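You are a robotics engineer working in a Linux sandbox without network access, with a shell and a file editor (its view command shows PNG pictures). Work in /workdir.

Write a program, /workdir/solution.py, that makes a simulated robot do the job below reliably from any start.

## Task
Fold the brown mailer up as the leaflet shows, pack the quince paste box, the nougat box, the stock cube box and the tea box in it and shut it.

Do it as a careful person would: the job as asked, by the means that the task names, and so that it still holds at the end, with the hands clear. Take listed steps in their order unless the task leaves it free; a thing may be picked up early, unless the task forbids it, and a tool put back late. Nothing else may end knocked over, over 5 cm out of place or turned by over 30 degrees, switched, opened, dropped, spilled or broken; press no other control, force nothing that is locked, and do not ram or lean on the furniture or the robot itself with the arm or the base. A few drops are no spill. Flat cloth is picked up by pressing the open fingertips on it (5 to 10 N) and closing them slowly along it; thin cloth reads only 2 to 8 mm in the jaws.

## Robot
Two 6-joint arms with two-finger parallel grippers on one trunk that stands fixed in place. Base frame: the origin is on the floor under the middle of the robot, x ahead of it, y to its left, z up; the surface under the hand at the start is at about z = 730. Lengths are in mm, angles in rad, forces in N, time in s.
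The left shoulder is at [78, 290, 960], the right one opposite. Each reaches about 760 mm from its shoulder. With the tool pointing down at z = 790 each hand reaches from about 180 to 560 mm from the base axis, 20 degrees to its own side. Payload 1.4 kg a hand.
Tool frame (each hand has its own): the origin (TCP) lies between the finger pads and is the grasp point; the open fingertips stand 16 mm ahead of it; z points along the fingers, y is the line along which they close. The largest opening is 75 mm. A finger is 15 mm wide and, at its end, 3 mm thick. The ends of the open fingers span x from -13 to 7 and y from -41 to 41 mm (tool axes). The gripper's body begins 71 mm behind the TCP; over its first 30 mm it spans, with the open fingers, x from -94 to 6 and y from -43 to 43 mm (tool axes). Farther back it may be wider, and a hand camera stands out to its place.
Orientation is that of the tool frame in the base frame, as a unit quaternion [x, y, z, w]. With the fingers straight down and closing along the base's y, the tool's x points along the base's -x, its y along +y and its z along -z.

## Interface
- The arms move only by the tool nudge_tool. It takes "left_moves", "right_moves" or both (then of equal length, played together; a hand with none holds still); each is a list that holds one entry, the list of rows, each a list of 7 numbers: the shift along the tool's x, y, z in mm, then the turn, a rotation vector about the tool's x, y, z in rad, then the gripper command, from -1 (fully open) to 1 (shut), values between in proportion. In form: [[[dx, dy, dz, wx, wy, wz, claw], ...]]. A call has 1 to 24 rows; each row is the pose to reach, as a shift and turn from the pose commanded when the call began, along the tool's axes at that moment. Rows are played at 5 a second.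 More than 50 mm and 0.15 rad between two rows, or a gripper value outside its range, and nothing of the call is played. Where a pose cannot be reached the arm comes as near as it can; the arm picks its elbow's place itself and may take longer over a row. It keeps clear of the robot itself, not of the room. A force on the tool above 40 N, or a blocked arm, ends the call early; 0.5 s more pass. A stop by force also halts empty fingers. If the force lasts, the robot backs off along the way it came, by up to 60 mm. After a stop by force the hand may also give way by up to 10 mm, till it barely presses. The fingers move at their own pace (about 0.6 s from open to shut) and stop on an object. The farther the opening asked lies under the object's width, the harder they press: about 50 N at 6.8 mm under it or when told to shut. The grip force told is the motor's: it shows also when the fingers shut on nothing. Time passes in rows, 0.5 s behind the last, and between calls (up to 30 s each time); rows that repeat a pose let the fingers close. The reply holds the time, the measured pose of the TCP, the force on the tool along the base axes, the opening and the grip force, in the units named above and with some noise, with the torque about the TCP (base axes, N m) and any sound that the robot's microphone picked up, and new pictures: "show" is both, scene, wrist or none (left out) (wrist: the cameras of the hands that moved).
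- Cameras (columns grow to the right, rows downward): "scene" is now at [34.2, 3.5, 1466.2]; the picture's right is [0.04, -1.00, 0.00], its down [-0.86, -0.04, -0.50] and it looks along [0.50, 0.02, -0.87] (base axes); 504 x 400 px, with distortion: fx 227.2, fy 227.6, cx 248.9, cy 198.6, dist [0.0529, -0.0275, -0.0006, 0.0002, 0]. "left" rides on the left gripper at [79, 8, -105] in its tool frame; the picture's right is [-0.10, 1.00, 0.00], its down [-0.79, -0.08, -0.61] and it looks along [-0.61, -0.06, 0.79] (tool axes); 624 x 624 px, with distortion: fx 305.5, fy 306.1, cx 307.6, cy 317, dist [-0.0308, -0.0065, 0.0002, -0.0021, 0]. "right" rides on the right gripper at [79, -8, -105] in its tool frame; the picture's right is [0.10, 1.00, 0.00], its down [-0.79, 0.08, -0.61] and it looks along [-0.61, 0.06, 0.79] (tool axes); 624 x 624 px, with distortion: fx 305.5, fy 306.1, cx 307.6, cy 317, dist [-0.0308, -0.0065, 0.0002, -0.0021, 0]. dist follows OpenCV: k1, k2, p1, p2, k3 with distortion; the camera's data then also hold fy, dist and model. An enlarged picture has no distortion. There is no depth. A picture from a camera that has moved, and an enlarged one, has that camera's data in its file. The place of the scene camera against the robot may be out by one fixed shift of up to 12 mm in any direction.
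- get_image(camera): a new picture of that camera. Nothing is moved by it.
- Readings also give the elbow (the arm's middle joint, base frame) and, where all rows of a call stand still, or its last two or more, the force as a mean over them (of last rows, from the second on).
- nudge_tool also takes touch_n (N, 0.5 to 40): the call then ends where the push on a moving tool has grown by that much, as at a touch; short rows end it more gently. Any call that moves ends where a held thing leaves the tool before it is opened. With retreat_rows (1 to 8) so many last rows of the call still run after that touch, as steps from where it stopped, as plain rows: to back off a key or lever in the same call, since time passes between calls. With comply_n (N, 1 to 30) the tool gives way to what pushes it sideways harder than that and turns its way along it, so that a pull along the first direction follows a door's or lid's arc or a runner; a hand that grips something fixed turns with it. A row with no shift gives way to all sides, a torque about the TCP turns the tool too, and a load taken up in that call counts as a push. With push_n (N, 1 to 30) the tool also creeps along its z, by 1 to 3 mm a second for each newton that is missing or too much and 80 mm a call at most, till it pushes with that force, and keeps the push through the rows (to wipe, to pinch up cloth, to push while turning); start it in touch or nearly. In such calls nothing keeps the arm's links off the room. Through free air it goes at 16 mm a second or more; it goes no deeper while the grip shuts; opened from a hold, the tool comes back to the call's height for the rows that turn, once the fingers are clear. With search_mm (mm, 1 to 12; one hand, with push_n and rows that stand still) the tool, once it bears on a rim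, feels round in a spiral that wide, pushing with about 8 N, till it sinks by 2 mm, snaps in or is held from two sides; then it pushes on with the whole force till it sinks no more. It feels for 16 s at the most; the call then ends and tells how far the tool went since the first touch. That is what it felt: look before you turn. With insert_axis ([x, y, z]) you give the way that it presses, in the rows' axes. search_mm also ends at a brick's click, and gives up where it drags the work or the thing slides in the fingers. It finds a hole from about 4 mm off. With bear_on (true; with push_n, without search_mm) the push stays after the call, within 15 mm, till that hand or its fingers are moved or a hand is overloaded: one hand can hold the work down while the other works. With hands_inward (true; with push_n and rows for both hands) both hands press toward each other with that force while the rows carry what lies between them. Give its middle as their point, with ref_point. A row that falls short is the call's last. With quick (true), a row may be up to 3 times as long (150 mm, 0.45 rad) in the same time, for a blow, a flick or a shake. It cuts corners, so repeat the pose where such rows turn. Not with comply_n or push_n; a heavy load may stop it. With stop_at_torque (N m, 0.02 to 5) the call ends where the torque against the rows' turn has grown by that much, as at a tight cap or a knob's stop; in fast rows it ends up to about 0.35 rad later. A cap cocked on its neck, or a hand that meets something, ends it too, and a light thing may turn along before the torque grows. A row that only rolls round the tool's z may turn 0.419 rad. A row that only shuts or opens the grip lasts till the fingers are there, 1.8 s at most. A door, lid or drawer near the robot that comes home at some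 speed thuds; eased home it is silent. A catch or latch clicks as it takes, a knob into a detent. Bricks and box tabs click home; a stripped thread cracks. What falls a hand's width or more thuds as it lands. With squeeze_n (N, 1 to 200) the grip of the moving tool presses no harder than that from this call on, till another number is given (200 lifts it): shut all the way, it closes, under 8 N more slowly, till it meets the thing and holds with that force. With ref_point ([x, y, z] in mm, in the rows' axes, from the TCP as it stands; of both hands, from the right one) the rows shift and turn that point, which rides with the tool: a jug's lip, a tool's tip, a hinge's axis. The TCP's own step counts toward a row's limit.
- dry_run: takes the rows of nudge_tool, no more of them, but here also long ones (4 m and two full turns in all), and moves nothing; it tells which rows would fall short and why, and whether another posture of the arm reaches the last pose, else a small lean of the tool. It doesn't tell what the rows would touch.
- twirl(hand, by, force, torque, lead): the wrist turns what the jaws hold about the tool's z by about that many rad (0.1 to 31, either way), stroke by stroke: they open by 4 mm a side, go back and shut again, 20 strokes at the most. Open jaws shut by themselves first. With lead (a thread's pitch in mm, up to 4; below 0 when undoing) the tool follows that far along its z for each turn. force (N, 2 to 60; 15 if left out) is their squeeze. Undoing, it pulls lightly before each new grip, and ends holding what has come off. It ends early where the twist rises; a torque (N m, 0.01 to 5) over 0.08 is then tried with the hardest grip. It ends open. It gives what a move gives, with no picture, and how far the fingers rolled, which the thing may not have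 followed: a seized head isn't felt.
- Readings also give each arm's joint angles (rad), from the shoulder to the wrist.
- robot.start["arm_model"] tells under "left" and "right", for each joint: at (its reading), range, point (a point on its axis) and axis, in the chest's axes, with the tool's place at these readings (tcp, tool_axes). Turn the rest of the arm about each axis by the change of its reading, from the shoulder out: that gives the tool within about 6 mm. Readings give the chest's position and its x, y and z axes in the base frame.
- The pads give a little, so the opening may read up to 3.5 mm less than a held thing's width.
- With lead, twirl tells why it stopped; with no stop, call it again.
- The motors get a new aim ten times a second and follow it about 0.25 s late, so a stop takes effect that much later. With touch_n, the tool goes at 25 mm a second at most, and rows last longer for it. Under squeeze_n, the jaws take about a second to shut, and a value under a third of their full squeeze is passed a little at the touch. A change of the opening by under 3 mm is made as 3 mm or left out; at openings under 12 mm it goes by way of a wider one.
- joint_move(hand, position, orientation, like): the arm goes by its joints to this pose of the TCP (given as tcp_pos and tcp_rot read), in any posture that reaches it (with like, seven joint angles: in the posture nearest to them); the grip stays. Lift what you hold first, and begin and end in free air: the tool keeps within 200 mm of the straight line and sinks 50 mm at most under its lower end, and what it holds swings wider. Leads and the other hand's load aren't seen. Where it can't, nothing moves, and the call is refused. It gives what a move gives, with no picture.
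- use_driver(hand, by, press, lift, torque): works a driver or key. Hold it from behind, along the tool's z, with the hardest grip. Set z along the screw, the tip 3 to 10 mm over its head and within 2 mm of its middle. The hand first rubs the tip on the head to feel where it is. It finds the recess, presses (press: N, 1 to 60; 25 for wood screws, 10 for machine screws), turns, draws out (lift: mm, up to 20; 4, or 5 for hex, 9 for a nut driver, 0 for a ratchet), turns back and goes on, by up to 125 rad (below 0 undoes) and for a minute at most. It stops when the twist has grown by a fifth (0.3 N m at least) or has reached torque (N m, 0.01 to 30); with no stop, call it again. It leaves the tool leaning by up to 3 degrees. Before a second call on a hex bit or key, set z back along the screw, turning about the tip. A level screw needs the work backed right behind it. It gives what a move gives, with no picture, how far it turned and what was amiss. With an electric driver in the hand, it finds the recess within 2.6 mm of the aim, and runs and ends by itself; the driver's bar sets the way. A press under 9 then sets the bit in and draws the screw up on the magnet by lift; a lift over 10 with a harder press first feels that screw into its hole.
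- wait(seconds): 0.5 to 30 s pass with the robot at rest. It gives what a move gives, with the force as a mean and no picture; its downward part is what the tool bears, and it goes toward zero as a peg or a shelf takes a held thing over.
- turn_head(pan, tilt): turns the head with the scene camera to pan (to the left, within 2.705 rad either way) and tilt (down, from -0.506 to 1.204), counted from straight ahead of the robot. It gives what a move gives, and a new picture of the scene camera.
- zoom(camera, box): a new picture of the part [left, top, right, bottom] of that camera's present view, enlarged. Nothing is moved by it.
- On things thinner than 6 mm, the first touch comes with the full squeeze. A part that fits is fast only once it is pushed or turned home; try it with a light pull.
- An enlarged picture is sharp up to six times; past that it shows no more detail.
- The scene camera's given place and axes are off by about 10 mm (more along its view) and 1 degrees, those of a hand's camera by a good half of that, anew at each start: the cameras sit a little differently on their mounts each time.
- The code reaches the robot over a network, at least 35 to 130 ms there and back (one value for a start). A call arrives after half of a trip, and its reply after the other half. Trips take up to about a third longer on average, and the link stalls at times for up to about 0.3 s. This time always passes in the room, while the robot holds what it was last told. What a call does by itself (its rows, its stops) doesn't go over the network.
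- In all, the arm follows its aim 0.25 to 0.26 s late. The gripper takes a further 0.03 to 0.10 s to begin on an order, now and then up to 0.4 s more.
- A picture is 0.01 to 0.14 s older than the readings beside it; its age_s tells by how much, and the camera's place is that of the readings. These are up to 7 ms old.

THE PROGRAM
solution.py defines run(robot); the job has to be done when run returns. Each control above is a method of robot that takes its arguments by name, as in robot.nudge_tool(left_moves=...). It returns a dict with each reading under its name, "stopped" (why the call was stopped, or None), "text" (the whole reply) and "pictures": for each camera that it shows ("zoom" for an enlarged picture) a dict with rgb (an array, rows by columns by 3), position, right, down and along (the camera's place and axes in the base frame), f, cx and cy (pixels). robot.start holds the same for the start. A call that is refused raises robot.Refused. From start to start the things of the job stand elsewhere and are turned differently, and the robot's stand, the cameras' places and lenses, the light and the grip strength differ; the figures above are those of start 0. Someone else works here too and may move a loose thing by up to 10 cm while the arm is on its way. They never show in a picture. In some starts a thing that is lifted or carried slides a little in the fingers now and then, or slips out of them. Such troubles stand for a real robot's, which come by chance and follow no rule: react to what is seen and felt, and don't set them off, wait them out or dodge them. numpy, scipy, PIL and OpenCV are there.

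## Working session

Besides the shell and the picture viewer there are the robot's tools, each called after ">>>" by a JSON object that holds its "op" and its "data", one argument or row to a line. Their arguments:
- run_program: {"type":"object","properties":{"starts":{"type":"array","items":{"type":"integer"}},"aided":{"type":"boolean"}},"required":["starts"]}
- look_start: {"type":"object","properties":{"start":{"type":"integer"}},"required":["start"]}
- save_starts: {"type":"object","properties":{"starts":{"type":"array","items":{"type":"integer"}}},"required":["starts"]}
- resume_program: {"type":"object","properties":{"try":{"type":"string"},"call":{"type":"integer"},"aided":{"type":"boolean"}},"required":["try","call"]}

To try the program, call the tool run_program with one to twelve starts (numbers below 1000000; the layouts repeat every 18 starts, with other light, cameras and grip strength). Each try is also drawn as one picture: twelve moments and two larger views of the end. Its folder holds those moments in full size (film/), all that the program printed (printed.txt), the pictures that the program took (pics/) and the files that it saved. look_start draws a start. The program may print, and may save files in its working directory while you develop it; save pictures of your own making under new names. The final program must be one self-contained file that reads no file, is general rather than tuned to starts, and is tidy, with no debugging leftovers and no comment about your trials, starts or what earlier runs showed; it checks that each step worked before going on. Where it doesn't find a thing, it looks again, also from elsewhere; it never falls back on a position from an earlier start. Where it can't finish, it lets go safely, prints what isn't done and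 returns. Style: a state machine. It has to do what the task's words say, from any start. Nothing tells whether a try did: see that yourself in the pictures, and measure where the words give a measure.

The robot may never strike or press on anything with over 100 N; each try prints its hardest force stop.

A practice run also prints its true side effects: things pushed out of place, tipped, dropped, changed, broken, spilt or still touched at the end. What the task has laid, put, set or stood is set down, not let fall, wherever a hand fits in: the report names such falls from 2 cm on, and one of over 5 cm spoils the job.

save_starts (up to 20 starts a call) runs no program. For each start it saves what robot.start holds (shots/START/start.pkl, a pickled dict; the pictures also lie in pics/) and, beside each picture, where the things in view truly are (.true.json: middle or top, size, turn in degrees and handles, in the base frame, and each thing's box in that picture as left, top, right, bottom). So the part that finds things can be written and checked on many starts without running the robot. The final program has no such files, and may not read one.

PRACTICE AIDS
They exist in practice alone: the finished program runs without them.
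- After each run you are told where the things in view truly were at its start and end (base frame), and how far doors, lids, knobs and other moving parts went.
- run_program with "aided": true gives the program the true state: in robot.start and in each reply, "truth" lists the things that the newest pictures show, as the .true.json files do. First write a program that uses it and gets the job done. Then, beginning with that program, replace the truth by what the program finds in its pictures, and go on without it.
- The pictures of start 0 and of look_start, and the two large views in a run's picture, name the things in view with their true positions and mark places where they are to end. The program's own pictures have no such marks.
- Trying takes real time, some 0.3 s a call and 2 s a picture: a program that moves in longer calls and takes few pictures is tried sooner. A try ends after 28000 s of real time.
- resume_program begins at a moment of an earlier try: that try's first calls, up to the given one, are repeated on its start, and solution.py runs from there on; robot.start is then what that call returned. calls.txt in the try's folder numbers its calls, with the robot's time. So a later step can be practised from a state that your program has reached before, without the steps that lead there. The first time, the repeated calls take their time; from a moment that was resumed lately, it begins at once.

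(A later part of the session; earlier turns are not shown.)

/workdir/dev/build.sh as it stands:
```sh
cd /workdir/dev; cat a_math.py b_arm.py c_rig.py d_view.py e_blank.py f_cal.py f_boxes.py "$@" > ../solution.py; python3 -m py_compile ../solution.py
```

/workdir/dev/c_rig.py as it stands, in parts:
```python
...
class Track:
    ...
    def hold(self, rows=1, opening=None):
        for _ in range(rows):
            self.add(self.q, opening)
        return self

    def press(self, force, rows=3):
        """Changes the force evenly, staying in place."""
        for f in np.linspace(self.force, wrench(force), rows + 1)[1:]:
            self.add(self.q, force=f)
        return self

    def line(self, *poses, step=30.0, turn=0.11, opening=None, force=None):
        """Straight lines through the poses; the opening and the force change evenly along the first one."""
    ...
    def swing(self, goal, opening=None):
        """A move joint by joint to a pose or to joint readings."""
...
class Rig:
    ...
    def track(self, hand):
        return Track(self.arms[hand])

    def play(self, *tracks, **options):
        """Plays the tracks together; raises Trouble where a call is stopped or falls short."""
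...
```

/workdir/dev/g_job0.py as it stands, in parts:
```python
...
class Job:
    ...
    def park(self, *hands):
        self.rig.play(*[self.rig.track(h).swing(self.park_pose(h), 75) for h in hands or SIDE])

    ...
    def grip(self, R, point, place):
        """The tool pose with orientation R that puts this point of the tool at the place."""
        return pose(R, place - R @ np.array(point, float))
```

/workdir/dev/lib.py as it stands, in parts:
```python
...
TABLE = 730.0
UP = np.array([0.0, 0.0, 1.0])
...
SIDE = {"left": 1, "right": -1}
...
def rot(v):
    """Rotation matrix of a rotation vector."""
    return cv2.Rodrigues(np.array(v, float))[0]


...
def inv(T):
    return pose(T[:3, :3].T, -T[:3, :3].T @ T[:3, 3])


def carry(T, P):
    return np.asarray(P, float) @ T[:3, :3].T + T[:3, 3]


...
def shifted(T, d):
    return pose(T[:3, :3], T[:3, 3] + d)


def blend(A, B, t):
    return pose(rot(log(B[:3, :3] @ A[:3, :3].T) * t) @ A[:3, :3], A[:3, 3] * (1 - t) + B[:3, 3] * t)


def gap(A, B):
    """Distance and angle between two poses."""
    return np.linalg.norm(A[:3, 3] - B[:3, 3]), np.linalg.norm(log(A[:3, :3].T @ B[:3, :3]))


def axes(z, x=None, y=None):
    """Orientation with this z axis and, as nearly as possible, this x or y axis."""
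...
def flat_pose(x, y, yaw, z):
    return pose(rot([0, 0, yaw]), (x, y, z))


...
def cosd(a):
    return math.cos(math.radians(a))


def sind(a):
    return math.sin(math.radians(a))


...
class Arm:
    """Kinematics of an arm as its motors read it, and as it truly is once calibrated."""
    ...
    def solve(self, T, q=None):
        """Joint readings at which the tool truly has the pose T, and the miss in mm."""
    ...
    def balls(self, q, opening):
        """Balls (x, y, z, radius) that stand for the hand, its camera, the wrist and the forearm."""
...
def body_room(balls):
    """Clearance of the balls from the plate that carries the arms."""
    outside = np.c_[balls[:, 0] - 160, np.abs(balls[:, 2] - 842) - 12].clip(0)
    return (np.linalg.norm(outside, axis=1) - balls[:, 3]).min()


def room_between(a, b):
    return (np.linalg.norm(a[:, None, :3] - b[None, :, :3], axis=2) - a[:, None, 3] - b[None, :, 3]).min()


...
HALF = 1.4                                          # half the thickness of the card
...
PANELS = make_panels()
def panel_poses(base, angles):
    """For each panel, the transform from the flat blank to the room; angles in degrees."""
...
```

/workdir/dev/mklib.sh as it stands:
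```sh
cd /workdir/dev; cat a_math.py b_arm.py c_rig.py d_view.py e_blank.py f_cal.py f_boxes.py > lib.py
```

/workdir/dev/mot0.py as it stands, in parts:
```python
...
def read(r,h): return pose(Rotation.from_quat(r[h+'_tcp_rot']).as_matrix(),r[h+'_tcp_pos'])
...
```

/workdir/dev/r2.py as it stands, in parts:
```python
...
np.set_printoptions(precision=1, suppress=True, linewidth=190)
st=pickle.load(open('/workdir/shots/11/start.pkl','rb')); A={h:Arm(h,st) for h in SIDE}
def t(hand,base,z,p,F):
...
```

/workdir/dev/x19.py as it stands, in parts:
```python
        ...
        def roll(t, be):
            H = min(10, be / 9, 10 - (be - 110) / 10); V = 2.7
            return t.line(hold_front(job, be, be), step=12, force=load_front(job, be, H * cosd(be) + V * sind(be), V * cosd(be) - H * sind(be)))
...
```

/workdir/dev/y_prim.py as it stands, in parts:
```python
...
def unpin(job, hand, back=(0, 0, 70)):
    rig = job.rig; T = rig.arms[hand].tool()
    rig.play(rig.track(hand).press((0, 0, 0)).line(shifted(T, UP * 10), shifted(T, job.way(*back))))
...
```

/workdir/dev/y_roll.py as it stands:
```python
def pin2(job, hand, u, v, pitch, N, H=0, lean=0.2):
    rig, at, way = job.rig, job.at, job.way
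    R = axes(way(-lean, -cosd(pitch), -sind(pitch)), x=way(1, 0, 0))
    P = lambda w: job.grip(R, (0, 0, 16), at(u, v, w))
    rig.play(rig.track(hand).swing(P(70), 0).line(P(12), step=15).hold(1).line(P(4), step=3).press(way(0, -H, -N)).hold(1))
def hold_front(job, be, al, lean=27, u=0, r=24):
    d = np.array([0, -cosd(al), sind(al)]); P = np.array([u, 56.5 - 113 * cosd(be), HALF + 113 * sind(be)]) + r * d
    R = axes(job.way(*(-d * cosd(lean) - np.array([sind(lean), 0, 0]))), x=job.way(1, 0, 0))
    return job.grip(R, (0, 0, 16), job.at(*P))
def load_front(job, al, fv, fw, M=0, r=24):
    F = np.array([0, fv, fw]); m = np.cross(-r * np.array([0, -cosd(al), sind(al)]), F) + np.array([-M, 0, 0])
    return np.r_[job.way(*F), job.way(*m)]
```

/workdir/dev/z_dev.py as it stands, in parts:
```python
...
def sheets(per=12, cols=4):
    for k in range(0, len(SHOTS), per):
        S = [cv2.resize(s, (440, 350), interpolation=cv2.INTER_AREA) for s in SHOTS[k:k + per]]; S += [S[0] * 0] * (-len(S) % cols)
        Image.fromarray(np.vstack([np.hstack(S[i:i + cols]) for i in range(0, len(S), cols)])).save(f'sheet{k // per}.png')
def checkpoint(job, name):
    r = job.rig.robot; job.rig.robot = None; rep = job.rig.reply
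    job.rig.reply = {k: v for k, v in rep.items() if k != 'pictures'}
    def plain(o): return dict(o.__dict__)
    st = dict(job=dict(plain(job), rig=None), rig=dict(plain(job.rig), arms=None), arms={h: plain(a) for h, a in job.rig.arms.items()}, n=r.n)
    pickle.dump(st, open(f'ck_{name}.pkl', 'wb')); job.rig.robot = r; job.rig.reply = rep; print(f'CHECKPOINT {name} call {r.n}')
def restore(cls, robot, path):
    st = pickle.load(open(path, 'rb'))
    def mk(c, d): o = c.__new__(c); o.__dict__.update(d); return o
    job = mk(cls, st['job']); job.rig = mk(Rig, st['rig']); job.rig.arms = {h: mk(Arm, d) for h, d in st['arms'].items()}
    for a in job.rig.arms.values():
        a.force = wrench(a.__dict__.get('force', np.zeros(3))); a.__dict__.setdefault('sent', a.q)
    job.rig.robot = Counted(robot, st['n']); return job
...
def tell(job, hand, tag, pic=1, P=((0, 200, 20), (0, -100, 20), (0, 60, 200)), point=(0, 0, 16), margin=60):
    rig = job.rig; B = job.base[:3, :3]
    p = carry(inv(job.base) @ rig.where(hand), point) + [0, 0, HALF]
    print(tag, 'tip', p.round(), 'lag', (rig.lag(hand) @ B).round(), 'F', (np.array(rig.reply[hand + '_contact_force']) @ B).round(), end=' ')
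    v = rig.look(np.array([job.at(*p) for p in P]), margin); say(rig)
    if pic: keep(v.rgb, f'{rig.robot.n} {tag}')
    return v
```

>>> {"op": "resume_program", "data": {
  "try": "035_start11",
  "call": 74,
  "aided": true
}}

```text
start 11: the program ran to its end; ended at 219 s after 27 calls; force stops 0; side effects: ob box front is still touched; picture: runs/037_start11/film.png
truly, at the start (base frame, mm): brown mailer middle [392.0, 9.0, 731.0], turned -80.0 degrees; quince paste box middle [584.0, 423.0, 739.0], turned 153.0 degrees; brown mailer inside top [396.0, 10.0, 733.0], turned -80.0 degrees; nougat box middle [426.0, -305.0, 739.0], turned -129.0 degrees; stock cube box middle [591.0, 259.0, 739.0], turned -99.0 degrees; tea box middle [580.0, -180.0, 739.0], turned -139.0 degrees; brown mailer left inner wall middle [360.0, 197.0, 731.0], turned to 0.0 degrees (shut 90.0, open 0.0); brown mailer left wall top middle [365.0, 166.0, 731.0], turned to 0.0 degrees (shut 90.0, open 0.0); brown mailer left outer wall middle [370.0, 135.0, 731.0], turned to -0.0 degrees (shut 90.0, open 0.0); brown mailer left front ear middle [289.0, 113.0, 731.0], turned to -0.0 degrees (shut 90.0, open 0.0); brown mailer left back ear middle [454.0, 142.0, 731.0], turned to 0.0 degrees (shut 90.0, open 0.0); brown mailer right front ear middle [330.0, -123.0, 731.0], turned to -0.0 degrees (shut 90.0, open 0.0); brown mailer front wall middle [309.0, -5.0, 731.0], turned to 0.0 degrees (shut 90.0, open 0.0); brown mailer right outer wall middle [414.0, -116.0, 731.0], turned to -0.0 degrees (shut 90.0, open 0.0); brown mailer left lid wing middle [541.0, 145.0, 731.0], turned to 0.0 degrees (shut 90.0, open 0.0); brown mailer right wall top middle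 [419.0, -147.0, 731.0], turned to 0.0 degrees (shut 90.0, open 0.0)
truly, at the end (base frame, mm): brown mailer middle [406.0, 162.0, 731.0], turned 166.0 degrees; quince paste box middle [462.0, 429.0, 739.0], turned -180.0 degrees; brown mailer inside top [405.0, 158.0, 733.0], turned 166.0 degrees; nougat box middle [328.0, -437.0, 739.0], turned 180.0 degrees; stock cube box middle [323.0, 429.0, 739.0], turned 180.0 degrees; tea box middle [472.0, -438.0, 739.0], turned -180.0 degrees; brown mailer front wall middle [419.0, 217.0, 760.0], turned to 90.8 degrees (shut 90.0, open 0.0); brown mailer right front ear middle [303.0, 246.0, 759.0], turned to 0.0 degrees (shut 90.0, open 0.0); brown mailer back wall middle [389.0, 95.0, 757.0], turned to 64.9 degrees (shut 90.0, open 0.0); brown mailer left front ear middle [536.0, 187.0, 759.0], turned to 0.0 degrees (shut 90.0, open 0.0); brown mailer right outer wall middle [282.0, 193.0, 732.0], turned to 0.3 degrees (shut 90.0, open 0.0); brown mailer left outer wall middle [529.0, 131.0, 732.0], turned to 0.8 degrees (shut 90.0, open 0.0); brown mailer right wall top middle [252.0, 201.0, 732.0], turned to 0.0 degrees (shut 90.0, open 0.0); brown mailer right back ear middle [273.0, 125.0, 756.0], turned to 0.3 degrees (shut 90.0, open 0.0); brown mailer lid middle [380.0, 61.0, 833.0], turned to 0.2 degrees (shut 90.0, open 0.0); brown mailer left back ear middle [505.0, 67.0, 756.0], turned to 0.1 degrees (shut 90.0, open 0.0)
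truly, parts that move: brown mailer left inner wall turns from 90 (shut) to 0 (open) degrees: 0 at the start, 0 to 0 on the way, 0 at the end; brown mailer left wall top turns from 90 (shut) to 0 (open) degrees: 0 at the start, 0 to 0 on the way, 0 at the end; brown mailer left outer wall turns from 90 (shut) to 0 (open) degrees: -0 at the start, -2.3 to 1.2 on the way, 0.8 at the end; brown mailer left front ear turns from 90 (shut) to 0 (open) degrees: -0 at the start, -0 to -0 on the way, 0 at the end; brown mailer left back ear turns from 90 (shut) to 0 (open) degrees: 0 at the start, -2.1 to 1 on the way, 0.1 at the end; brown mailer right front ear turns from 90 (shut) to 0 (open) degrees: -0 at the start, -0 to -0 on the way, 0 at the end; brown mailer front wall turns from 90 (shut) to 0 (open) degrees: 0 at the start, -5.2 to 120 on the way, 90.8 at the end; brown mailer right outer wall turns from 90 (shut) to 0 (open) degrees: -0 at the start, -2.3 to 4 on the way, 0.3 at the end
room 32.98685092669439
press tip [  3. 150.  86.] lag [ 2. -8. -7.] F [ 1.  1. 11.] [85]  [381.0, 76.0, 770.0] 166.0 143 back=138 front=-3 Louter=-2 lid=5 Router=-2
back tip [  3.  30. 141.] lag [ 3. -3.  4.] F [-3. -1.  2.] [87]  [393.0, 124.0, 788.0] 165.0 86 back=86 front=-5 Router=-2
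down50 tip [  0. -33. 110.] lag [  0. -12.  -2.] F [ 1. -1.  5.] [89]  [404.0, 152.0, 773.0] 166.0 47 back=65 front=35
down20 tip [ -0. -61.  59.] lag [-0. -7. -5.] F [0. 0. 2.] [91]  [406.0, 162.0, 748.0] 166.0 16 back=65 front=65
down0 tip [ -0. -67.  26.] lag [-0. -6.  1.] F [ 1. -0.  8.] [93]  [407.0, 165.0, 731.0] 166.0 0 back=65 front=81
CHECKPOINT down call 93
front100 tip [ -0. -56.  26.] lag [-0. -4.  1.] F [ 3. -1.  6.] [95]  [407.0, 165.0, 731.0] 166.0 0 back=65 front=101
front112 tip [ -1. -50.  24.] lag [-1. -3.  0.] F [ 1. -1.  6.] [97]  [407.0, 164.0, 731.0] 166.0 0 back=65 front=112
front120 tip [ -1. -46.  22.] lag [-1. -1.  0.] F [-0. -2.  5.] [99]  [406.0, 162.0, 731.0] 166.0 0 back=65 front=120
front90 tip [  0. -60.  27.] lag [ 0. -3.  1.] F [-1.  1.  5.] [101]  [406.0, 162.0, 731.0] 166.0 0 back=65 front=91
CHECKPOINT up call 101
```

View /workdir/runs/037_start11/sheet0.png

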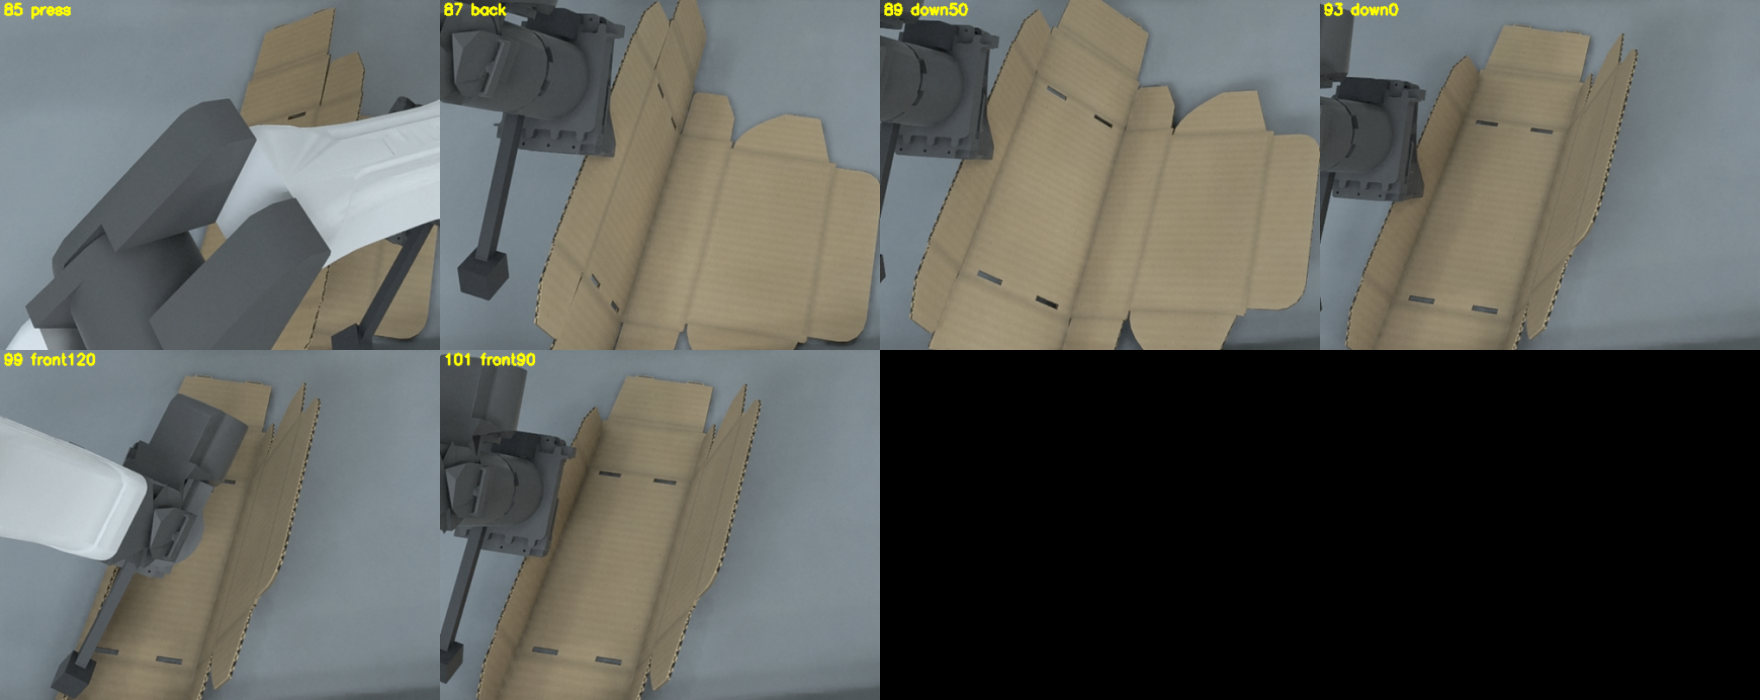

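```bash
cd /workdir/dev; cat >> y_roll.py <<'E'
def roll_rows(job, t, angles):
    for be in angles:
        H = min(10, be / 9, 10 - (be - 110) / 10); V = 2.7
        t.line(hold_front(job, be, min(be, 132)), step=12, force=load_front(job, be, H * cosd(be) + V * sind(be), V * cosd(be) - H * sind(be)))
    return t
def unroll_rows(job, t):
    for be in (130, 120, 110, 100, 90, 80):
        f = (be - 80) / 60; t.line(hold_front(job, be, be), step=12, force=load_front(job, be, f * (8 * cosd(be) + 2 * sind(be)), f * (2 * cosd(be) - 8 * sind(be))))
    return t
E
cat > x20.py <<'E'
def run(robot):
    job = restore(Job, robot, '/workdir/runs/035_start11/ck_pinched.pkl'); rig = job.rig
    try:
        at, way = job.at, job.way
        rig.play(roll_rows(job, rig.track('left'), range(32, 93, 10)).hold(1))
        unpin(job, 'right', (0, 140, 30)); job.park('right')
        for n, N, wait in ((0, 12, 0), (1, 12, 0), (2, 12, 30), (3, 22, 0)):
            rig.play(roll_rows(job, rig.track('left'), (92, 102, 115, 128, 138)).press(load_front(job, 138, -3, -N)).hold(1)); tell(job, 'left', 'press', 0)
            if wait: rig.reply = rig.robot.wait(seconds=wait); tell(job, 'left', 'waited', 0)
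            rig.play(unroll_rows(job, rig.track('left')).line(hold_front(job, 55, 55), step=12).hold(3)); tell(job, 'left', 'back', 0)
            rig.play(rig.track('left').line(hold_front(job, 70, 70), hold_front(job, 80, 80), step=12))
    finally:
        sheets()
E
sh build.sh g_job0.py z_dev.py y_shift.py y_prim.py y_roll.py x20.py
```

```text
(no output)
```

>>> {"op": "resume_program", "data": {
  "try": "035_start11",
  "call": 74,
  "aided": true
}}

```text
start 11: the program ran to its end; ended at 276 s after 29 calls; force stops 0; side effects: ob box front is still touched; picture: runs/038_start11/film.png
truly, at the start (base frame, mm): brown mailer middle [392.0, 9.0, 731.0], turned -80.0 degrees; quince paste box middle [584.0, 423.0, 739.0], turned 153.0 degrees; brown mailer inside top [396.0, 10.0, 733.0], turned -80.0 degrees; nougat box middle [426.0, -305.0, 739.0], turned -129.0 degrees; stock cube box middle [591.0, 259.0, 739.0], turned -99.0 degrees; tea box middle [580.0, -180.0, 739.0], turned -139.0 degrees; brown mailer left inner wall middle [360.0, 197.0, 731.0], turned to 0.0 degrees (shut 90.0, open 0.0); brown mailer left wall top middle [365.0, 166.0, 731.0], turned to 0.0 degrees (shut 90.0, open 0.0); brown mailer left outer wall middle [370.0, 135.0, 731.0], turned to -0.0 degrees (shut 90.0, open 0.0); brown mailer left front ear middle [289.0, 113.0, 731.0], turned to -0.0 degrees (shut 90.0, open 0.0); brown mailer left back ear middle [454.0, 142.0, 731.0], turned to 0.0 degrees (shut 90.0, open 0.0); brown mailer right front ear middle [330.0, -123.0, 731.0], turned to -0.0 degrees (shut 90.0, open 0.0); brown mailer front wall middle [309.0, -5.0, 731.0], turned to 0.0 degrees (shut 90.0, open 0.0); brown mailer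 right outer wall middle [414.0, -116.0, 731.0], turned to -0.0 degrees (shut 90.0, open 0.0); brown mailer left lid wing middle [541.0, 145.0, 731.0], turned to 0.0 degrees (shut 90.0, open 0.0); brown mailer right wall top middle [419.0, -147.0, 731.0], turned to 0.0 degrees (shut 90.0, open 0.0)
truly, at the end (base frame, mm): brown mailer middle [403.0, 138.0, 788.0], turned 166.0 degrees; quince paste box middle [462.0, 429.0, 739.0], turned -180.0 degrees; brown mailer inside top [403.0, 138.0, 784.0], turned 166.0 degrees; nougat box middle [328.0, -437.0, 739.0], turned 180.0 degrees; stock cube box middle [323.0, 429.0, 739.0], turned 180.0 degrees; tea box middle [472.0, -438.0, 739.0], turned -180.0 degrees; brown mailer front wall middle [400.0, 128.0, 870.0], turned to -26.3 degrees (shut 90.0, open 0.0); brown mailer right front ear middle [284.0, 157.0, 869.0], turned to 0.0 degrees (shut 90.0, open 0.0); brown mailer left front ear middle [516.0, 98.0, 869.0], turned to 0.0 degrees (shut 90.0, open 0.0); brown mailer back wall middle [399.0, 125.0, 733.0], turned to 103.9 degrees (shut 90.0, open 0.0); brown mailer right outer wall middle [280.0, 169.0, 788.0], turned to -0.5 degrees (shut 90.0, open 0.0); brown mailer lid middle [379.0, 46.0, 745.0], turned to 16.3 degrees (shut 90.0, open 0.0); brown mailer left outer wall middle [526.0, 107.0, 788.0], turned to -0.8 degrees (shut 90.0, open 0.0); brown mailer right wall top middle [249.0, 178.0, 788.0], turned to 1.0 degrees (shut 90.0, open 0.0); brown mailer right back ear middle [284.0, 156.0, 733.0], turned to 0.1 degrees (shut 90.0, open 0.0); brown mailer right lid wing middle [275.0, 72.0, 745.0], turned to 0.4 degrees (shut 90.0, open 0.0)
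truly, parts that move: brown mailer left inner wall turns from 90 (shut) to 0 (open) degrees: 0 at the start, 0 to 0 on the way, 0 at the end; brown mailer left wall top turns from 90 (shut) to 0 (open) degrees: 0 at the start, 0 to 0 on the way, 0 at the end; brown mailer left outer wall turns from 90 (shut) to 0 (open) degrees: -0 at the start, -2.2 to 1.1 on the way, -0.8 at the end; brown mailer left front ear turns from 90 (shut) to 0 (open) degrees: -0 at the start, -0 to -0 on the way, 0 at the end; brown mailer left back ear turns from 90 (shut) to 0 (open) degrees: 0 at the start, 0 to 1 on the way, 0.6 at the end; brown mailer right front ear turns from 90 (shut) to 0 (open) degrees: -0 at the start, -0 to -0 on the way, 0 at the end; brown mailer front wall turns from 90 (shut) to 0 (open) degrees: 0 at the start, -47.8 to 1.3 on the way, -26.3 at the end; brown mailer right outer wall turns from 90 (shut) to 0 (open) degrees: -0 at the start, -2.3 to 3.1 on the way, -0.5 at the end
press tip [  3. 147.  91.] lag [ 2. -9. -4.] F [ 1. -0. 10.] [79]  [381.0, 76.0, 770.0] 166.0 140 back=138 front=-6 Louter=-2 lid=2 Router=-2
back tip [ -3. -23. 116.] lag [-3. -1.  3.] F [2. 1. 0.] [82]  [401.0, 135.0, 778.0] 165.0 55 back=62
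press tip [  0. 148.  90.] lag [ 0. -8. -5.] F [-1.  2. 12.] [85]  [383.0, 76.0, 770.0] 167.0 141 back=138 front=-6 Louter=-2 lid=3 Router=-2
back tip [ -3. -23. 116.] lag [-3. -1.  2.] F [2. 1. 0.] [88]  [399.0, 133.0, 778.0] 165.0 54 back=66
press tip [ -1. 150.  91.] lag [-1. -7. -4.] F [-3.  4. 12.] [91]  [384.0, 74.0, 770.0] 167.0 140 back=138 front=-6 Louter=-2 lid=2 Router=-2
waited tip [ -1. 150.  90.] lag [-1. -6. -5.] F [-3.  2. 10.] [93]  [384.0, 74.0, 770.0] 167.0 142 back=138 front=-7 Louter=-2 lid=4 Router=-2
back tip [ -5. -24. 116.] lag [-5. -2.  2.] F [0. 0. 2.] [96]  [402.0, 134.0, 778.0] 165.0 54 back=69
press tip [  1. 171.  65.] lag [  0.  14. -29.] F [-1.  2. 12.] [99]  [378.0, 62.0, 769.0] 168.0 175 back=140 front=-48 Louter=-1 lid=35 Router=-1
back tip [ -4. -11. 134.] lag [-4. 10. 20.] F [5. 0. 8.] [102]  [406.0, 152.0, 788.0] 165.0 90 back=90 front=-40 lid=16
```

```bash
cd /workdir/dev; cat > e_room.py <<'E'


def room_to_panels(balls, poses):
    """For each panel, its clearance from the balls."""
    rooms = {}
    for name, T in poses.items():
        P, a = carry(inv(T), balls[:, :3]), np.array(PANELS[name][3], float)
        edge, to = np.roll(a, -1, 0) - a, P[:, None, :2] - a
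        along = np.clip((to * edge).sum(2) / (edge * edge).sum(1), 0, 1)
        beside = np.linalg.norm(to - along[..., None] * edge, axis=2).min(1)
        turn = edge[:, 0] * to[..., 1] - edge[:, 1] * to[..., 0]
        crossing = ((to[..., 1] >= 0) != (to[..., 1] >= edge[:, 1])) & (turn * edge[:, 1] > 0)
        beside[crossing.sum(1) % 2 == 1] = 0
        rooms[name] = (np.hypot(beside, P[:, 2]) - balls[:, 3]).min() - HALF
    return rooms
E
sed -i 's/e_blank.py f_cal/e_blank.py e_room.py f_cal/' build.sh mklib.sh; sh mklib.sh
cat > y_side.py <<'E'
def grip_front(job, al, xs, u, lean=27, r=24, base=None):
    base = job.base if base is None else base
    d = np.array([0, -cosd(al), sind(al)])
    R = axes(-d * cosd(lean) - np.array([xs * sind(lean), 0, 0]), x=np.array([xs, 0., 0]))
    return base @ job.grip(R, (0, 0, 16), np.array([u, -56.5, 0]) + r * d)
def side_tool(s, pitch, yaw):
    """Tool from side s, pitched down, its tail swung toward the front by yaw; camera toward the front."""
    R = axes(np.array([-s * cosd(pitch), 0, -sind(pitch)]), x=np.array([0, -1., 0]))
    return R @ rot([0, -math.radians(yaw), 0])
def ear_pose(job, s, end, wall, e, r=38, h=24, pitch=45, yaw=25, off=6.5):
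    a, n = r * cosd(e) + off * sind(e), r * sind(e) - off * cosd(e)
    P = np.array([s * (95 + a), end * (56.5 + h * cosd(wall) - n * sind(wall)), h * sind(wall) + n * cosd(wall)])
    return job.base @ job.grip(side_tool(s, pitch, yaw), (0, 0, 14), P)
def ear_force(job, s, end, wall, e, f):
    return f * job.way(-s * sind(e), -end * cosd(e) * sind(wall), cosd(e) * cosd(wall))
def flap_pose(job, s, to, ti, r, v, pitch, yaw, W=0, off=3.5):
    """Tip of the inner finger on the inner wall, r from its crease; to, ti: angles of outer and inner wall from flat."""
    tm = (to + ti) / 2
    u = 98.2 + 57.2 * cosd(to) + 6.8 * cosd(tm) + r * cosd(ti) + off * sind(ti)
    w = 57.2 * sind(to) + 6.8 * sind(tm) + r * sind(ti) - off * cosd(ti)
    R = side_tool(s, pitch, yaw); k = -s * np.sign(R[0, 1]) if abs(R[0, 1]) > 0.1 else 1
    return job.base @ job.grip(R, (0, k * (W / 2 + 1.5), 15), np.array([s * u, v, w]))
E
cat > r3.py <<'E'
from lib import *
exec(open('g_job0.py').read()); exec(open('y_side.py').read())
import pickle
np.set_printoptions(precision=1, suppress=True, linewidth=190)
st=pickle.load(open('/workdir/shots/11/start.pkl','rb')); A={h:Arm(h,st) for h in SIDE}
job=Job.__new__(Job); job.base=flat_pose(400,0,-math.pi/2,TABLE+HALF)
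qa,m=A['left'].solve(grip_front(job,90,-1,-45)); ba=A['left'].balls(qa,3); print('hold',m,np.degrees(qa),body_room(ba))
def rep(tag,T,ang,W=0,n=3):
    q,m=A['right'].solve(T); b=A['right'].balls(q,W); R=room_to_panels(b,panel_poses(job.base,ang))
    print(tag,'miss %.0f arm %.0f body %.0f tab %.0f'%(m,room_between(b,ba),body_room(b),(b[:,2]-b[:,3]).min()-TABLE),[(k.replace('right ','R'),round(v)) for k,v in sorted(R.items(),key=lambda x:x[1])[:n]])
if __name__=='__main__':
  print(side_tool(1,90,25)[:,2])
  for end,name,wall in ((1,'right back ear',68),(-1,'right front ear',90)):
    for pitch,yaws in ((45,(0,10,20,30,30,30)),(55,(25,)*6),(40,(20,)*6)):
        for e,yaw in zip((0,30,60,90,120,155),yaws):
            rep(f'{name} p{pitch} y{yaw} e{e}',ear_pose(job,1,end,wall,e,pitch=pitch,yaw=yaw),{'back':68,'front':90,name:e})
E
python3 r3.py
```

```text
hold 0.00017952630106345702 [ 36.7  29.9 118.3  13.8  68.5 -50.1] 136.23392018769633
[-0.   0.4 -0.9]
right back ear p45 y0 e0 miss 0 arm 184 body 217 tab 25 [('Rback ear', -3), ('Rwing', 20), ('Router', 27)]
right back ear p45 y10 e30 miss 0 arm 166 body 179 tab 31 [('Rback ear', -2), ('Rwing', 17), ('Router', 28)]
right back ear p45 y20 e60 miss 0 arm 142 body 148 tab 37 [('Rback ear', -1), ('Rwing', 24), ('back', 32)]
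right back ear p45 y30 e90 miss 0 arm 114 body 129 tab 40 [('Rback ear', -1), ('Rwing', 29), ('back', 32)]
right back ear p45 y30 e120 miss 0 arm 96 body 131 tab 40 [('Rback ear', -1), ('Rwing', 20), ('Rfront ear', 26)]
right back ear p45 y30 e155 miss 0 arm 84 body 144 tab 35 [('Rwing', 0), ('Rback ear', 0), ('Rfront ear', 11)]
right back ear p55 y25 e0 miss 0 arm 150 body 176 tab 24 [('Rback ear', -9), ('Rwing', 11), ('Router', 26)]
right back ear p55 y25 e30 miss 0 arm 140 body 157 tab 31 [('Rback ear', -6), ('Rwing', 18), ('Router', 28)]
right back ear p55 y25 e60 miss 0 arm 124 body 141 tab 37 [('Rback ear', -3), ('Rwing', 20), ('back', 31)]
right back ear p55 y25 e90 miss 0 arm 104 body 133 tab 40 [('Rback ear', -1), ('Rwing', 17), ('back', 32)]
right back ear p55 y25 e120 miss 0 arm 86 body 135 tab 40 [('Rback ear', -1), ('Rwing', 10), ('back', 28)]
right back ear p55 y25 e155 miss 0 arm 75 body 149 tab 35 [('Rwing', -7), ('Rback ear', 0), ('lid', 8)]
right back ear p40 y20 e0 miss 0 arm 175 body 183 tab 24 [('Rback ear', -8), ('Router', 26), ('Rwing', 27)]
right back ear p40 y20 e30 miss 0 arm 165 body 164 tab 31 [('Rback ear', -3), ('Router', 28), ('Rwing', 29)]
right back ear p40 y20 e60 miss 0 arm 149 body 148 tab 37 [('Rback ear', 0), ('Rwing', 27), ('back', 32)]
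right back ear p40 y20 e90 miss 0 arm 129 body 140 tab 40 [('Rback ear', 0), ('Rwing', 16), ('back', 32)]
right back ear p40 y20 e120 miss 0 arm 111 body 142 tab 39 [('Rback ear', 0), ('Rwing', 1), ('back', 26)]
right back ear p40 y20 e155 miss 0 arm 100 body 156 tab 35 [('Rwing', -15), ('Rback ear', 0), ('back', 11)]
right front ear p45 y0 e0 miss 0 arm 144 body 82 tab 25 [('Rfront ear', -9), ('Router', 23), ('Rtop', 26)]
right front ear p45 y10 e30 miss 0 arm 143 body 83 tab 25 [('Rfront ear', -7), ('Router', 23), ('Rtop', 28)]
right front ear p45 y20 e60 miss 0 arm 132 body 84 tab 26 [('Rfront ear', -2), ('Router', 23), ('base', 30)]
right front ear p45 y30 e90 miss 0 arm 112 body 84 tab 26 [('Rfront ear', -1), ('Router', 24), ('base', 24)]
right front ear p45 y30 e120 miss 0 arm 92 body 82 tab 27 [('Rfront ear', 0), ('front', 14), ('base', 24)]
right front ear p45 y30 e155 miss 0 arm 73 body 69 tab 27 [('front', -3), ('Rfront ear', -2), ('base', 24)]
right front ear p55 y25 e0 miss 0 arm 130 body 42 tab 25 [('Rfront ear', -8), ('Router', 23), ('Rtop', 30)]
right front ear p55 y25 e30 miss 0 arm 127 body 61 tab 26 [('Rfront ear', -5), ('Router', 23), ('Rtop', 30)]
right front ear p55 y25 e60 miss 0 arm 116 body 77 tab 26 [('Rfront ear', -3), ('Router', 23), ('base', 30)]
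right front ear p55 y25 e90 miss 0 arm 97 body 86 tab 26 [('Rfront ear', -1), ('Router', 24), ('base', 24)]
right front ear p55 y25 e120 miss 0 arm 78 body 84 tab 27 [('Rfront ear', 0), ('front', 18), ('base', 24)]
right front ear p55 y25 e155 miss 0 arm 59 body 70 tab 27 [('Rfront ear', 0), ('front', 0), ('base', 24)]
right front ear p40 y20 e0 miss 0 arm 147 body 51 tab 25 [('Rfront ear', -9), ('Router', 22), ('Rtop', 26)]
right front ear p40 y20 e30 miss 0 arm 145 body 70 tab 25 [('Rfront ear', -4), ('Router', 23), ('Rtop', 26)]
right front ear p40 y20 e60 miss 0 arm 136 body 86 tab 26 [('Rfront ear', -2), ('Router', 23), ('base', 31)]
right front ear p40 y20 e90 miss 0 arm 121 body 94 tab 26 [('Rfront ear', 0), ('Router', 23), ('base', 24)]
right front ear p40 y20 e120 miss 0 arm 102 body 92 tab 26 [('Rfront ear', 1), ('front', 23), ('base', 24)]
right front ear p40 y20 e155 miss 0 arm 85 body 78 tab 26 [('Rfront ear', 2), ('front', 6), ('base', 24)]
```

```bash
cd /workdir/dev; cat >> y_side.py <<'E'
def hold_load(job, al, N, M, base=None, r=24):
    B = (job.base if base is None else base)[:3, :3]
    F = np.array([0, 0, -N]); m = np.cross(-r * np.array([0, -cosd(al), sind(al)]), F) + np.array([-M, 0, 0])
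    return np.r_[B @ F, B @ m]
def bring(job, hand, xs, u, goal, al=90):
    rig = job.rig; up = lambda B: shifted(B, UP * 8)
    t = rig.track(hand).line(grip_front(job, al, xs, u, base=up(job.base)), force=np.zeros(6))
    n = int(max(gap(job.base, goal)[0] / 20, gap(job.base, goal)[1] / 0.08)) + 1
    for i in range(1, n + 1):
        t.line(grip_front(job, al, xs, u, base=up(blend(job.base, goal, i / n))))
    job.base = goal
    rig.play(t.hold(1).line(grip_front(job, al, xs, u), step=4).hold(1))
def fold_ear(job, hand, end, wall, top=152):
    rig = job.rig; s = -SIDE[hand]
    yaw = lambda e: np.interp(e, (0, 150), (0, 35 if end > 0 else 15))
    P = lambda e, **k: ear_pose(job, s, end, wall, e, pitch=44, yaw=yaw(e), **k)
    A = P(0, off=24)
    t = rig.track(hand).swing(shifted(A, job.way(s * 55, 0, 55)), 0).line(A, step=15)
    for e in np.arange(0, top + 1, top / 10):
        t.line(P(e), force=ear_force(job, s, end, wall, e, 2.2 * min(1, e / 20)))
    rig.play(t.hold(1)); tell(job, hand, f'ear{end}', 1, BOX)
    t = rig.track(hand)
    for e in (135, 115, 95, 75, 55):
        t.line(P(e), force=ear_force(job, s, end, wall, e, max(0, (e - 85) / 35)))
    rig.play(t.line(shifted(P(55), job.way(s * 55, 0, 55)))); tell(job, hand, 'out', 0, BOX)
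BOX = ((-100, -60, 0), (160, -60, 0), (160, 60, 0), (-100, 60, 0), (100, 0, 100))
E
cat > x21.py <<'E'
def run(robot):
    job = restore(Job, robot, '/workdir/runs/037_start11/ck_up.pkl'); rig = job.rig
    try:
        at, way = job.at, job.way
        P = lambda x, y, psi: flat_pose(x, y, math.radians(psi - 90), TABLE + HALF)
        bring(job, 'left', 1, 0, P(400, 110, -40))
        rig.play(rig.track('left').line(grip_front(job, 62, 1, 0)).hold(3, 30).line(grip_front(job, 62, 1, 0, r=90))); job.park('left'); tell(job, 'left', 'free', 1, BOX)
        checkpoint(job, 'free')
        rig.play(rig.track('left').swing(grip_front(job, 62, -1, -45, r=85), 40).line(grip_front(job, 62, -1, -45), step=12).hold(1).hold(4, 0))
        print(rig.reply['left_gripper_width'])
        rig.play(rig.track('left').line(grip_front(job, 90, -1, -45), force=hold_load(job, 90, 4, 150)))
        bring(job, 'left', -1, -45, P(400, 0, 0))
        rig.play(rig.track('left').press(hold_load(job, 90, 10, 150)).hold(1)); tell(job, 'left', 'held', 1, BOX)
        checkpoint(job, 'held')
        fold_ear(job, 'right', 1, 66)
        fold_ear(job, 'right', -1, 90)
        checkpoint(job, 'ears')
    finally:
        sheets()
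E
sh build.sh g_job0.py z_dev.py y_roll.py y_side.py x21.py
```

```text
(no output)
```

>>> {"op": "resume_program", "data": {
  "try": "037_start11",
  "call": 101,
  "aided": true
}}

```text
start 11: the program crashed; ended at 231 s after 4 calls; force stops 0; side effects: none; picture: runs/039_start11/film.png
truly, at the start (base frame, mm): brown mailer middle [392.0, 9.0, 731.0], turned -80.0 degrees; quince paste box middle [584.0, 423.0, 739.0], turned 153.0 degrees; brown mailer inside top [396.0, 10.0, 733.0], turned -80.0 degrees; nougat box middle [426.0, -305.0, 739.0], turned -129.0 degrees; stock cube box middle [591.0, 259.0, 739.0], turned -99.0 degrees; tea box middle [580.0, -180.0, 739.0], turned -139.0 degrees; brown mailer left inner wall middle [360.0, 197.0, 731.0], turned to 0.0 degrees (shut 90.0, open 0.0); brown mailer left wall top middle [365.0, 166.0, 731.0], turned to 0.0 degrees (shut 90.0, open 0.0); brown mailer left outer wall middle [370.0, 135.0, 731.0], turned to -0.0 degrees (shut 90.0, open 0.0); brown mailer left front ear middle [289.0, 113.0, 731.0], turned to -0.0 degrees (shut 90.0, open 0.0); brown mailer left back ear middle [454.0, 142.0, 731.0], turned to 0.0 degrees (shut 90.0, open 0.0); brown mailer right front ear middle [330.0, -123.0, 731.0], turned to -0.0 degrees (shut 90.0, open 0.0); brown mailer front wall middle [309.0, -5.0, 731.0], turned to 0.0 degrees (shut 90.0, open 0.0); brown mailer right outer wall middle [414.0, -116.0, 731.0], turned to -0.0 degrees (shut 90.0, open 0.0); brown mailer left lid wing middle [541.0, 145.0, 731.0], turned to 0.0 degrees (shut 90.0, open 0.0); brown mailer right wall top middle [419.0, -147.0, 731.0], turned to 0.0 degrees (shut 90.0, open 0.0)
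truly, at the end (base frame, mm): brown mailer middle [401.0, 106.0, 731.0], turned -130.0 degrees; quince paste box middle [462.0, 429.0, 739.0], turned -180.0 degrees; brown mailer inside top [404.0, 103.0, 733.0], turned -130.0 degrees; nougat box middle [328.0, -437.0, 739.0], turned 180.0 degrees; stock cube box middle [323.0, 429.0, 739.0], turned 180.0 degrees; tea box middle [472.0, -438.0, 739.0], turned -180.0 degrees; brown mailer left front ear middle [424.0, 242.0, 755.0], turned to 0.0 degrees (shut 90.0, open 0.0); brown mailer front wall middle [347.0, 151.0, 756.0], turned to 61.8 degrees (shut 90.0, open 0.0); brown mailer left inner wall middle [523.0, 252.0, 733.0], turned to -0.0 degrees (shut 90.0, open 0.0); brown mailer left wall top middle [503.0, 228.0, 732.0], turned to 0.0 degrees (shut 90.0, open 0.0); brown mailer left outer wall middle [482.0, 203.0, 732.0], turned to 0.7 degrees (shut 90.0, open 0.0); brown mailer left back ear middle [530.0, 154.0, 756.0], turned to 0.1 degrees (shut 90.0, open 0.0)
truly, parts that move: brown mailer left inner wall turns from 90 (shut) to 0 (open) degrees: 0 at the start, 0 to 0 on the way, -0 at the end; brown mailer left wall top turns from 90 (shut) to 0 (open) degrees: 0 at the start, 0 to 0 on the way, 0 at the end; brown mailer left outer wall turns from 90 (shut) to 0 (open) degrees: -0 at the start, -2.3 to 1.2 on the way, 0.7 at the end; brown mailer left front ear turns from 90 (shut) to 0 (open) degrees: -0 at the start, -0 to -0 on the way, 0 at the end; brown mailer left back ear turns from 90 (shut) to 0 (open) degrees: 0 at the start, -2.1 to 1 on the way, 0.1 at the end; brown mailer right front ear turns from 90 (shut) to 0 (open) degrees: -0 at the start, -0 to -0 on the way, 0 at the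 end; brown mailer front wall turns from 90 (shut) to 0 (open) degrees: 0 at the start, -5.2 to 120 on the way, 61.8 at the end; brown mailer right outer wall turns from 90 (shut) to 0 (open) degrees: -0 at the start, -2.3 to 4 on the way, 0.3 at the end
free tip [-205. -316.  213.] lag [-0.  0. -1.] F [ 5. -1. -1.] [105]  [401.0, 106.0, 731.0] -130.0 0 front=62
CHECKPOINT free call 105
Traceback (most recent call last):
  File "solution.py", line 922, in run
    rig.play(rig.track('left').swing(grip_front(job, 62, -1, -45, r=85), 40).line(grip_front(job, 62, -1, -45), step=12).hold(1).hold(4, 0))
             ~~~~~~~~~~~~~~~~~~~~~~~^^^^^^^^^^^^^^^^^^^^^^^^^^^^^^^^^^^^^^^^
  File "solution.py", line 312, in swing
    raise Trouble(f"the {self.arm.hand} hand cannot reach {T[:3, 3].round()}")
<run_path>.Trouble: the left hand cannot reach [355. 216. 819.]
```

View /workdir/runs/039_start11/sheet0.png

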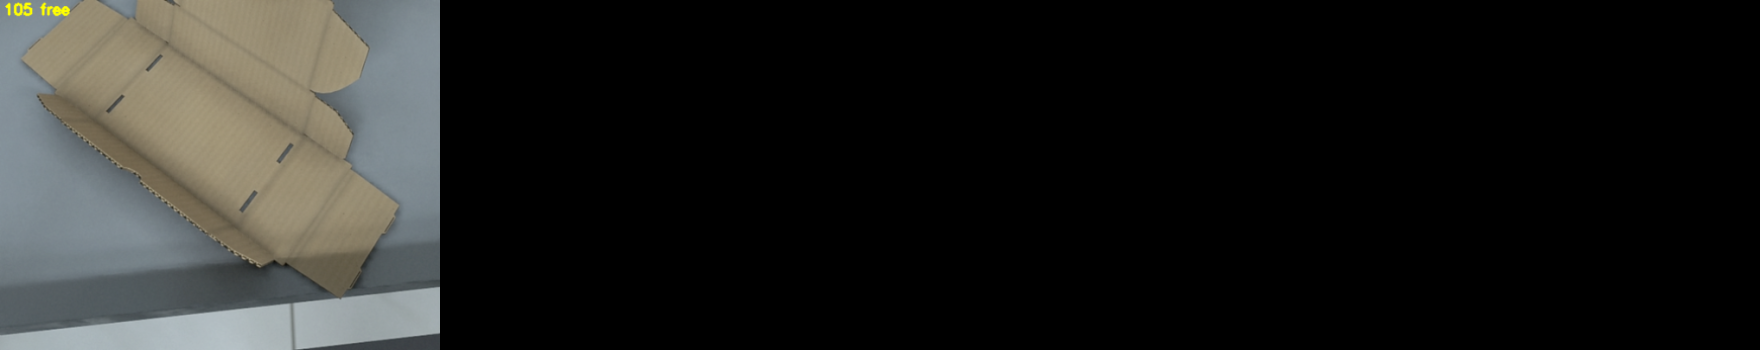

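```bash
cd /workdir/dev; cat > r4.py <<'E'
exec(open('r3.py').read().split("qa,m=")[0])
for x in (380,430,480):
  for y in (0,60,120):
    out=[]
    for psi in (-50,-35,-20,-5):
        job.base=flat_pose(x,y,math.radians(psi-90),TABLE+HALF)
        f=lambda h,xs,u: max(A[h].solve(grip_front(job,al,xs,u,r=r))[1] for al,r in ((90,24),(62,24),(62,85)))
        out.append('%d: %3.0f %3.0f %3.0f'%(psi,f('left',1,0),f('left',-1,-45),f('right',1,45)))
    print(x,y,' | '.join(out))
E
python3 r4.py
```

```text
380 0 -50:   0  22   0 | -35:   0   0   0 | -20:  88   0   0 | -5: 166   0   0
380 60 -50:   0  73   0 | -35:   0   0   0 | -20:  63   0   0 | -5: 147   0   0
380 120 -50:   0 127   0 | -35:   0  44   0 | -20:  25   0   0 | -5: 120   0   0
430 0 -50:   0  35   0 | -35:   0   0   0 | -20:  54   0   0 | -5: 137   0   0
430 60 -50:   0  79   0 | -35:   0   0   0 | -20:  25   0   0 | -5: 114   0   0
430 120 -50:   0 125   0 | -35:   0  45   0 | -20:   0   0   0 | -5:  84   0   0
480 0 -50:   0  45   0 | -35:   0   0   0 | -20:  26   0   0 | -5: 111   0   0
480 60 -50:   0  84   0 | -35:   0   0   0 | -20:   0   0   0 | -5:  86   0   0
480 120 -50:   0 124   3 | -35:   0  45   0 | -20:   0   0   0 | -5:  54   0   0
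```

```bash
cd /workdir/dev; cat > x21.py <<'E'
def run(robot):
    job = restore(Job, robot, '/workdir/runs/039_start11/ck_free.pkl'); rig = job.rig
    try:
        at, way = job.at, job.way
        P = lambda x, y, psi: flat_pose(x, y, math.radians(psi - 90), TABLE + HALF)
        rig.play(rig.track('right').swing(grip_front(job, 62, 1, 45, r=85), 40).line(grip_front(job, 62, 1, 45), step=12).hold(1).hold(4, 0))
        print(rig.reply['right_gripper_width'])
        rig.play(rig.track('right').line(grip_front(job, 90, 1, 45), force=hold_load(job, 90, 4, 150)))
        bring(job, 'right', 1, 45, P(400, 0, 0))
        rig.play(rig.track('right').press(hold_load(job, 90, 10, 150)).hold(1)); tell(job, 'right', 'held', 1, BOX)
        checkpoint(job, 'held')
        fold_ear(job, 'left', 1, 66)
        fold_ear(job, 'left', -1, 90)
        checkpoint(job, 'ears')
    finally:
        sheets()
E
sed -i 's/^BOX = .*/BOX = ((-150, -60, 0), (100, -60, 0), (100, 60, 0), (-150, 60, 0), (-100, 0, 100))/' y_side.py
sh build.sh g_job0.py z_dev.py y_roll.py y_side.py x21.py
```

```text
(no output)
```

>>> {"op": "resume_program", "data": {
  "try": "039_start11",
  "call": 105,
  "aided": true
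}}

```text
start 11: the program ran to its end; ended at 263 s after 15 calls; force stops 0; side effects: ob box right dust is still touched; picture: runs/040_start11/film.png
truly, at the start (base frame, mm): brown mailer middle [392.0, 9.0, 731.0], turned -80.0 degrees; quince paste box middle [584.0, 423.0, 739.0], turned 153.0 degrees; brown mailer inside top [396.0, 10.0, 733.0], turned -80.0 degrees; nougat box middle [426.0, -305.0, 739.0], turned -129.0 degrees; stock cube box middle [591.0, 259.0, 739.0], turned -99.0 degrees; tea box middle [580.0, -180.0, 739.0], turned -139.0 degrees; brown mailer left inner wall middle [360.0, 197.0, 731.0], turned to 0.0 degrees (shut 90.0, open 0.0); brown mailer left wall top middle [365.0, 166.0, 731.0], turned to 0.0 degrees (shut 90.0, open 0.0); brown mailer left outer wall middle [370.0, 135.0, 731.0], turned to -0.0 degrees (shut 90.0, open 0.0); brown mailer left front ear middle [289.0, 113.0, 731.0], turned to -0.0 degrees (shut 90.0, open 0.0); brown mailer left back ear middle [454.0, 142.0, 731.0], turned to 0.0 degrees (shut 90.0, open 0.0); brown mailer right front ear middle [330.0, -123.0, 731.0], turned to -0.0 degrees (shut 90.0, open 0.0); brown mailer front wall middle [309.0, -5.0, 731.0], turned to 0.0 degrees (shut 90.0, open 0.0); brown mailer right outer wall middle [414.0, -116.0, 731.0], turned to -0.0 degrees (shut 90.0, open 0.0); brown mailer left lid wing middle [541.0, 145.0, 731.0], turned to 0.0 degrees (shut 90.0, open 0.0); brown mailer right wall top middle [419.0, -147.0, 731.0], turned to 0.0 degrees (shut 90.0, open 0.0)
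truly, at the end (base frame, mm): brown mailer middle [260.0, 254.0, 735.0], turned -174.0 degrees; quince paste box middle [462.0, 433.0, 739.0], turned 179.0 degrees; brown mailer inside top [261.0, 249.0, 737.0], turned -174.0 degrees; stock cube box middle [323.0, 429.0, 739.0], turned 180.0 degrees; brown mailer left lid wing middle [374.0, 128.0, 813.0], turned to 48.2 degrees (shut 90.0, open 0.0); brown mailer left back ear middle [387.0, 188.0, 749.0], turned to 0.1 degrees (shut 90.0, open 0.0); brown mailer left outer wall middle [387.0, 266.0, 735.0], turned to 0.0 degrees (shut 90.0, open 0.0); brown mailer back wall middle [268.0, 175.0, 749.0], turned to 42.7 degrees (shut 90.0, open 0.0); brown mailer lid middle [274.0, 109.0, 800.0], turned to -2.0 degrees (shut 90.0, open 0.0); brown mailer left wall top middle [418.0, 269.0, 736.0], turned to -0.0 degrees (shut 90.0, open 0.0); brown mailer left inner wall middle [449.0, 272.0, 736.0], turned to -0.0 degrees (shut 90.0, open 0.0); brown mailer left front ear middle [372.0, 334.0, 763.0], turned to 0.0 degrees (shut 90.0, open 0.0); brown mailer tuck flap middle [281.0, 46.0, 848.0], turned to 1.2 degrees (shut 90.0, open 0.0); brown mailer front wall middle [253.0, 323.0, 764.0], turned to 58.0 degrees (shut 90.0, open 0.0); brown mailer right lid wing middle [177.0, 110.0, 815.0], turned to 60.1 degrees (shut 90.0, open 0.0); brown mailer right back ear middle [149.0, 165.0, 748.0], turned to 0.3 degrees (shut 90.0, open 0.0)
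truly, parts that move: brown mailer left inner wall turns from 90 (shut) to 0 (open) degrees: 0 at the start, 0 to 0 on the way, -0 at the end; brown mailer left wall top turns from 90 (shut) to 0 (open) degrees: 0 at the start, 0 to 0 on the way, -0 at the end; brown mailer left outer wall turns from 90 (shut) to 0 (open) degrees: -0 at the start, -0 to 0.8 on the way, 0 at the end; brown mailer left front ear turns from 90 (shut) to 0 (open) degrees: -0 at the start, -0 to -0 on the way, 0 at the end; brown mailer left back ear turns from 90 (shut) to 0 (open) degrees: 0 at the start, 0 to 0.1 on the way, 0.1 at the end; brown mailer right front ear turns from 90 (shut) to 0 (open) degrees: -0 at the start, -0 to -0 on the way, 0 at the end; brown mailer front wall turns from 90 (shut) to 0 (open) degrees: 0 at the start, 0 to 90.8 on the way, 58 at the end; brown mailer right outer wall turns from 90 (shut) to 0 (open) degrees: -0 at the start, -0.3 to 0.3 on the way, -0.2 at the end
   <107> the right forearm leant on something, up to 7 N
0.0
held tip [ 71. -83.   3.] lag [ 24. -25. -21.] F [ 1. -0.  3.] [111]  [272.0, 286.0, 731.0] -160.0 0 front=61 lid=1 Rwing=-1
CHECKPOINT held call 111
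ear1 tip [-64.  53.  38.] lag [-0.  7.  6.] F [-1.  1.  2.] [114]  [295.0, 245.0, 742.0] 180.0 11 back=45 Lwing=81 lid=2 Rwing=8
out tip [-174.   43.   88.] lag [2. 1. 0.] F [ 0. -1. -1.] [116]  [267.0, 269.0, 731.0] -165.0 0 back=60 Lwing=41 Rwing=2
ear-1 tip [-64. -32.  24.] lag [-1.  1.  0.] F [-1.  5. -2.] [118]  [271.0, 245.0, 740.0] 174.0 9 back=30 Lwing=94 lid=-2 Rwing=90
out tip [-177.  -28.   78.] lag [-2.  1. -1.] F [ 1. -0. -2.] [120]  [260.0, 254.0, 735.0] -174.0 4 back=43 front=58 Lwing=48 lid=-2
CHECKPOINT ears call 120
```

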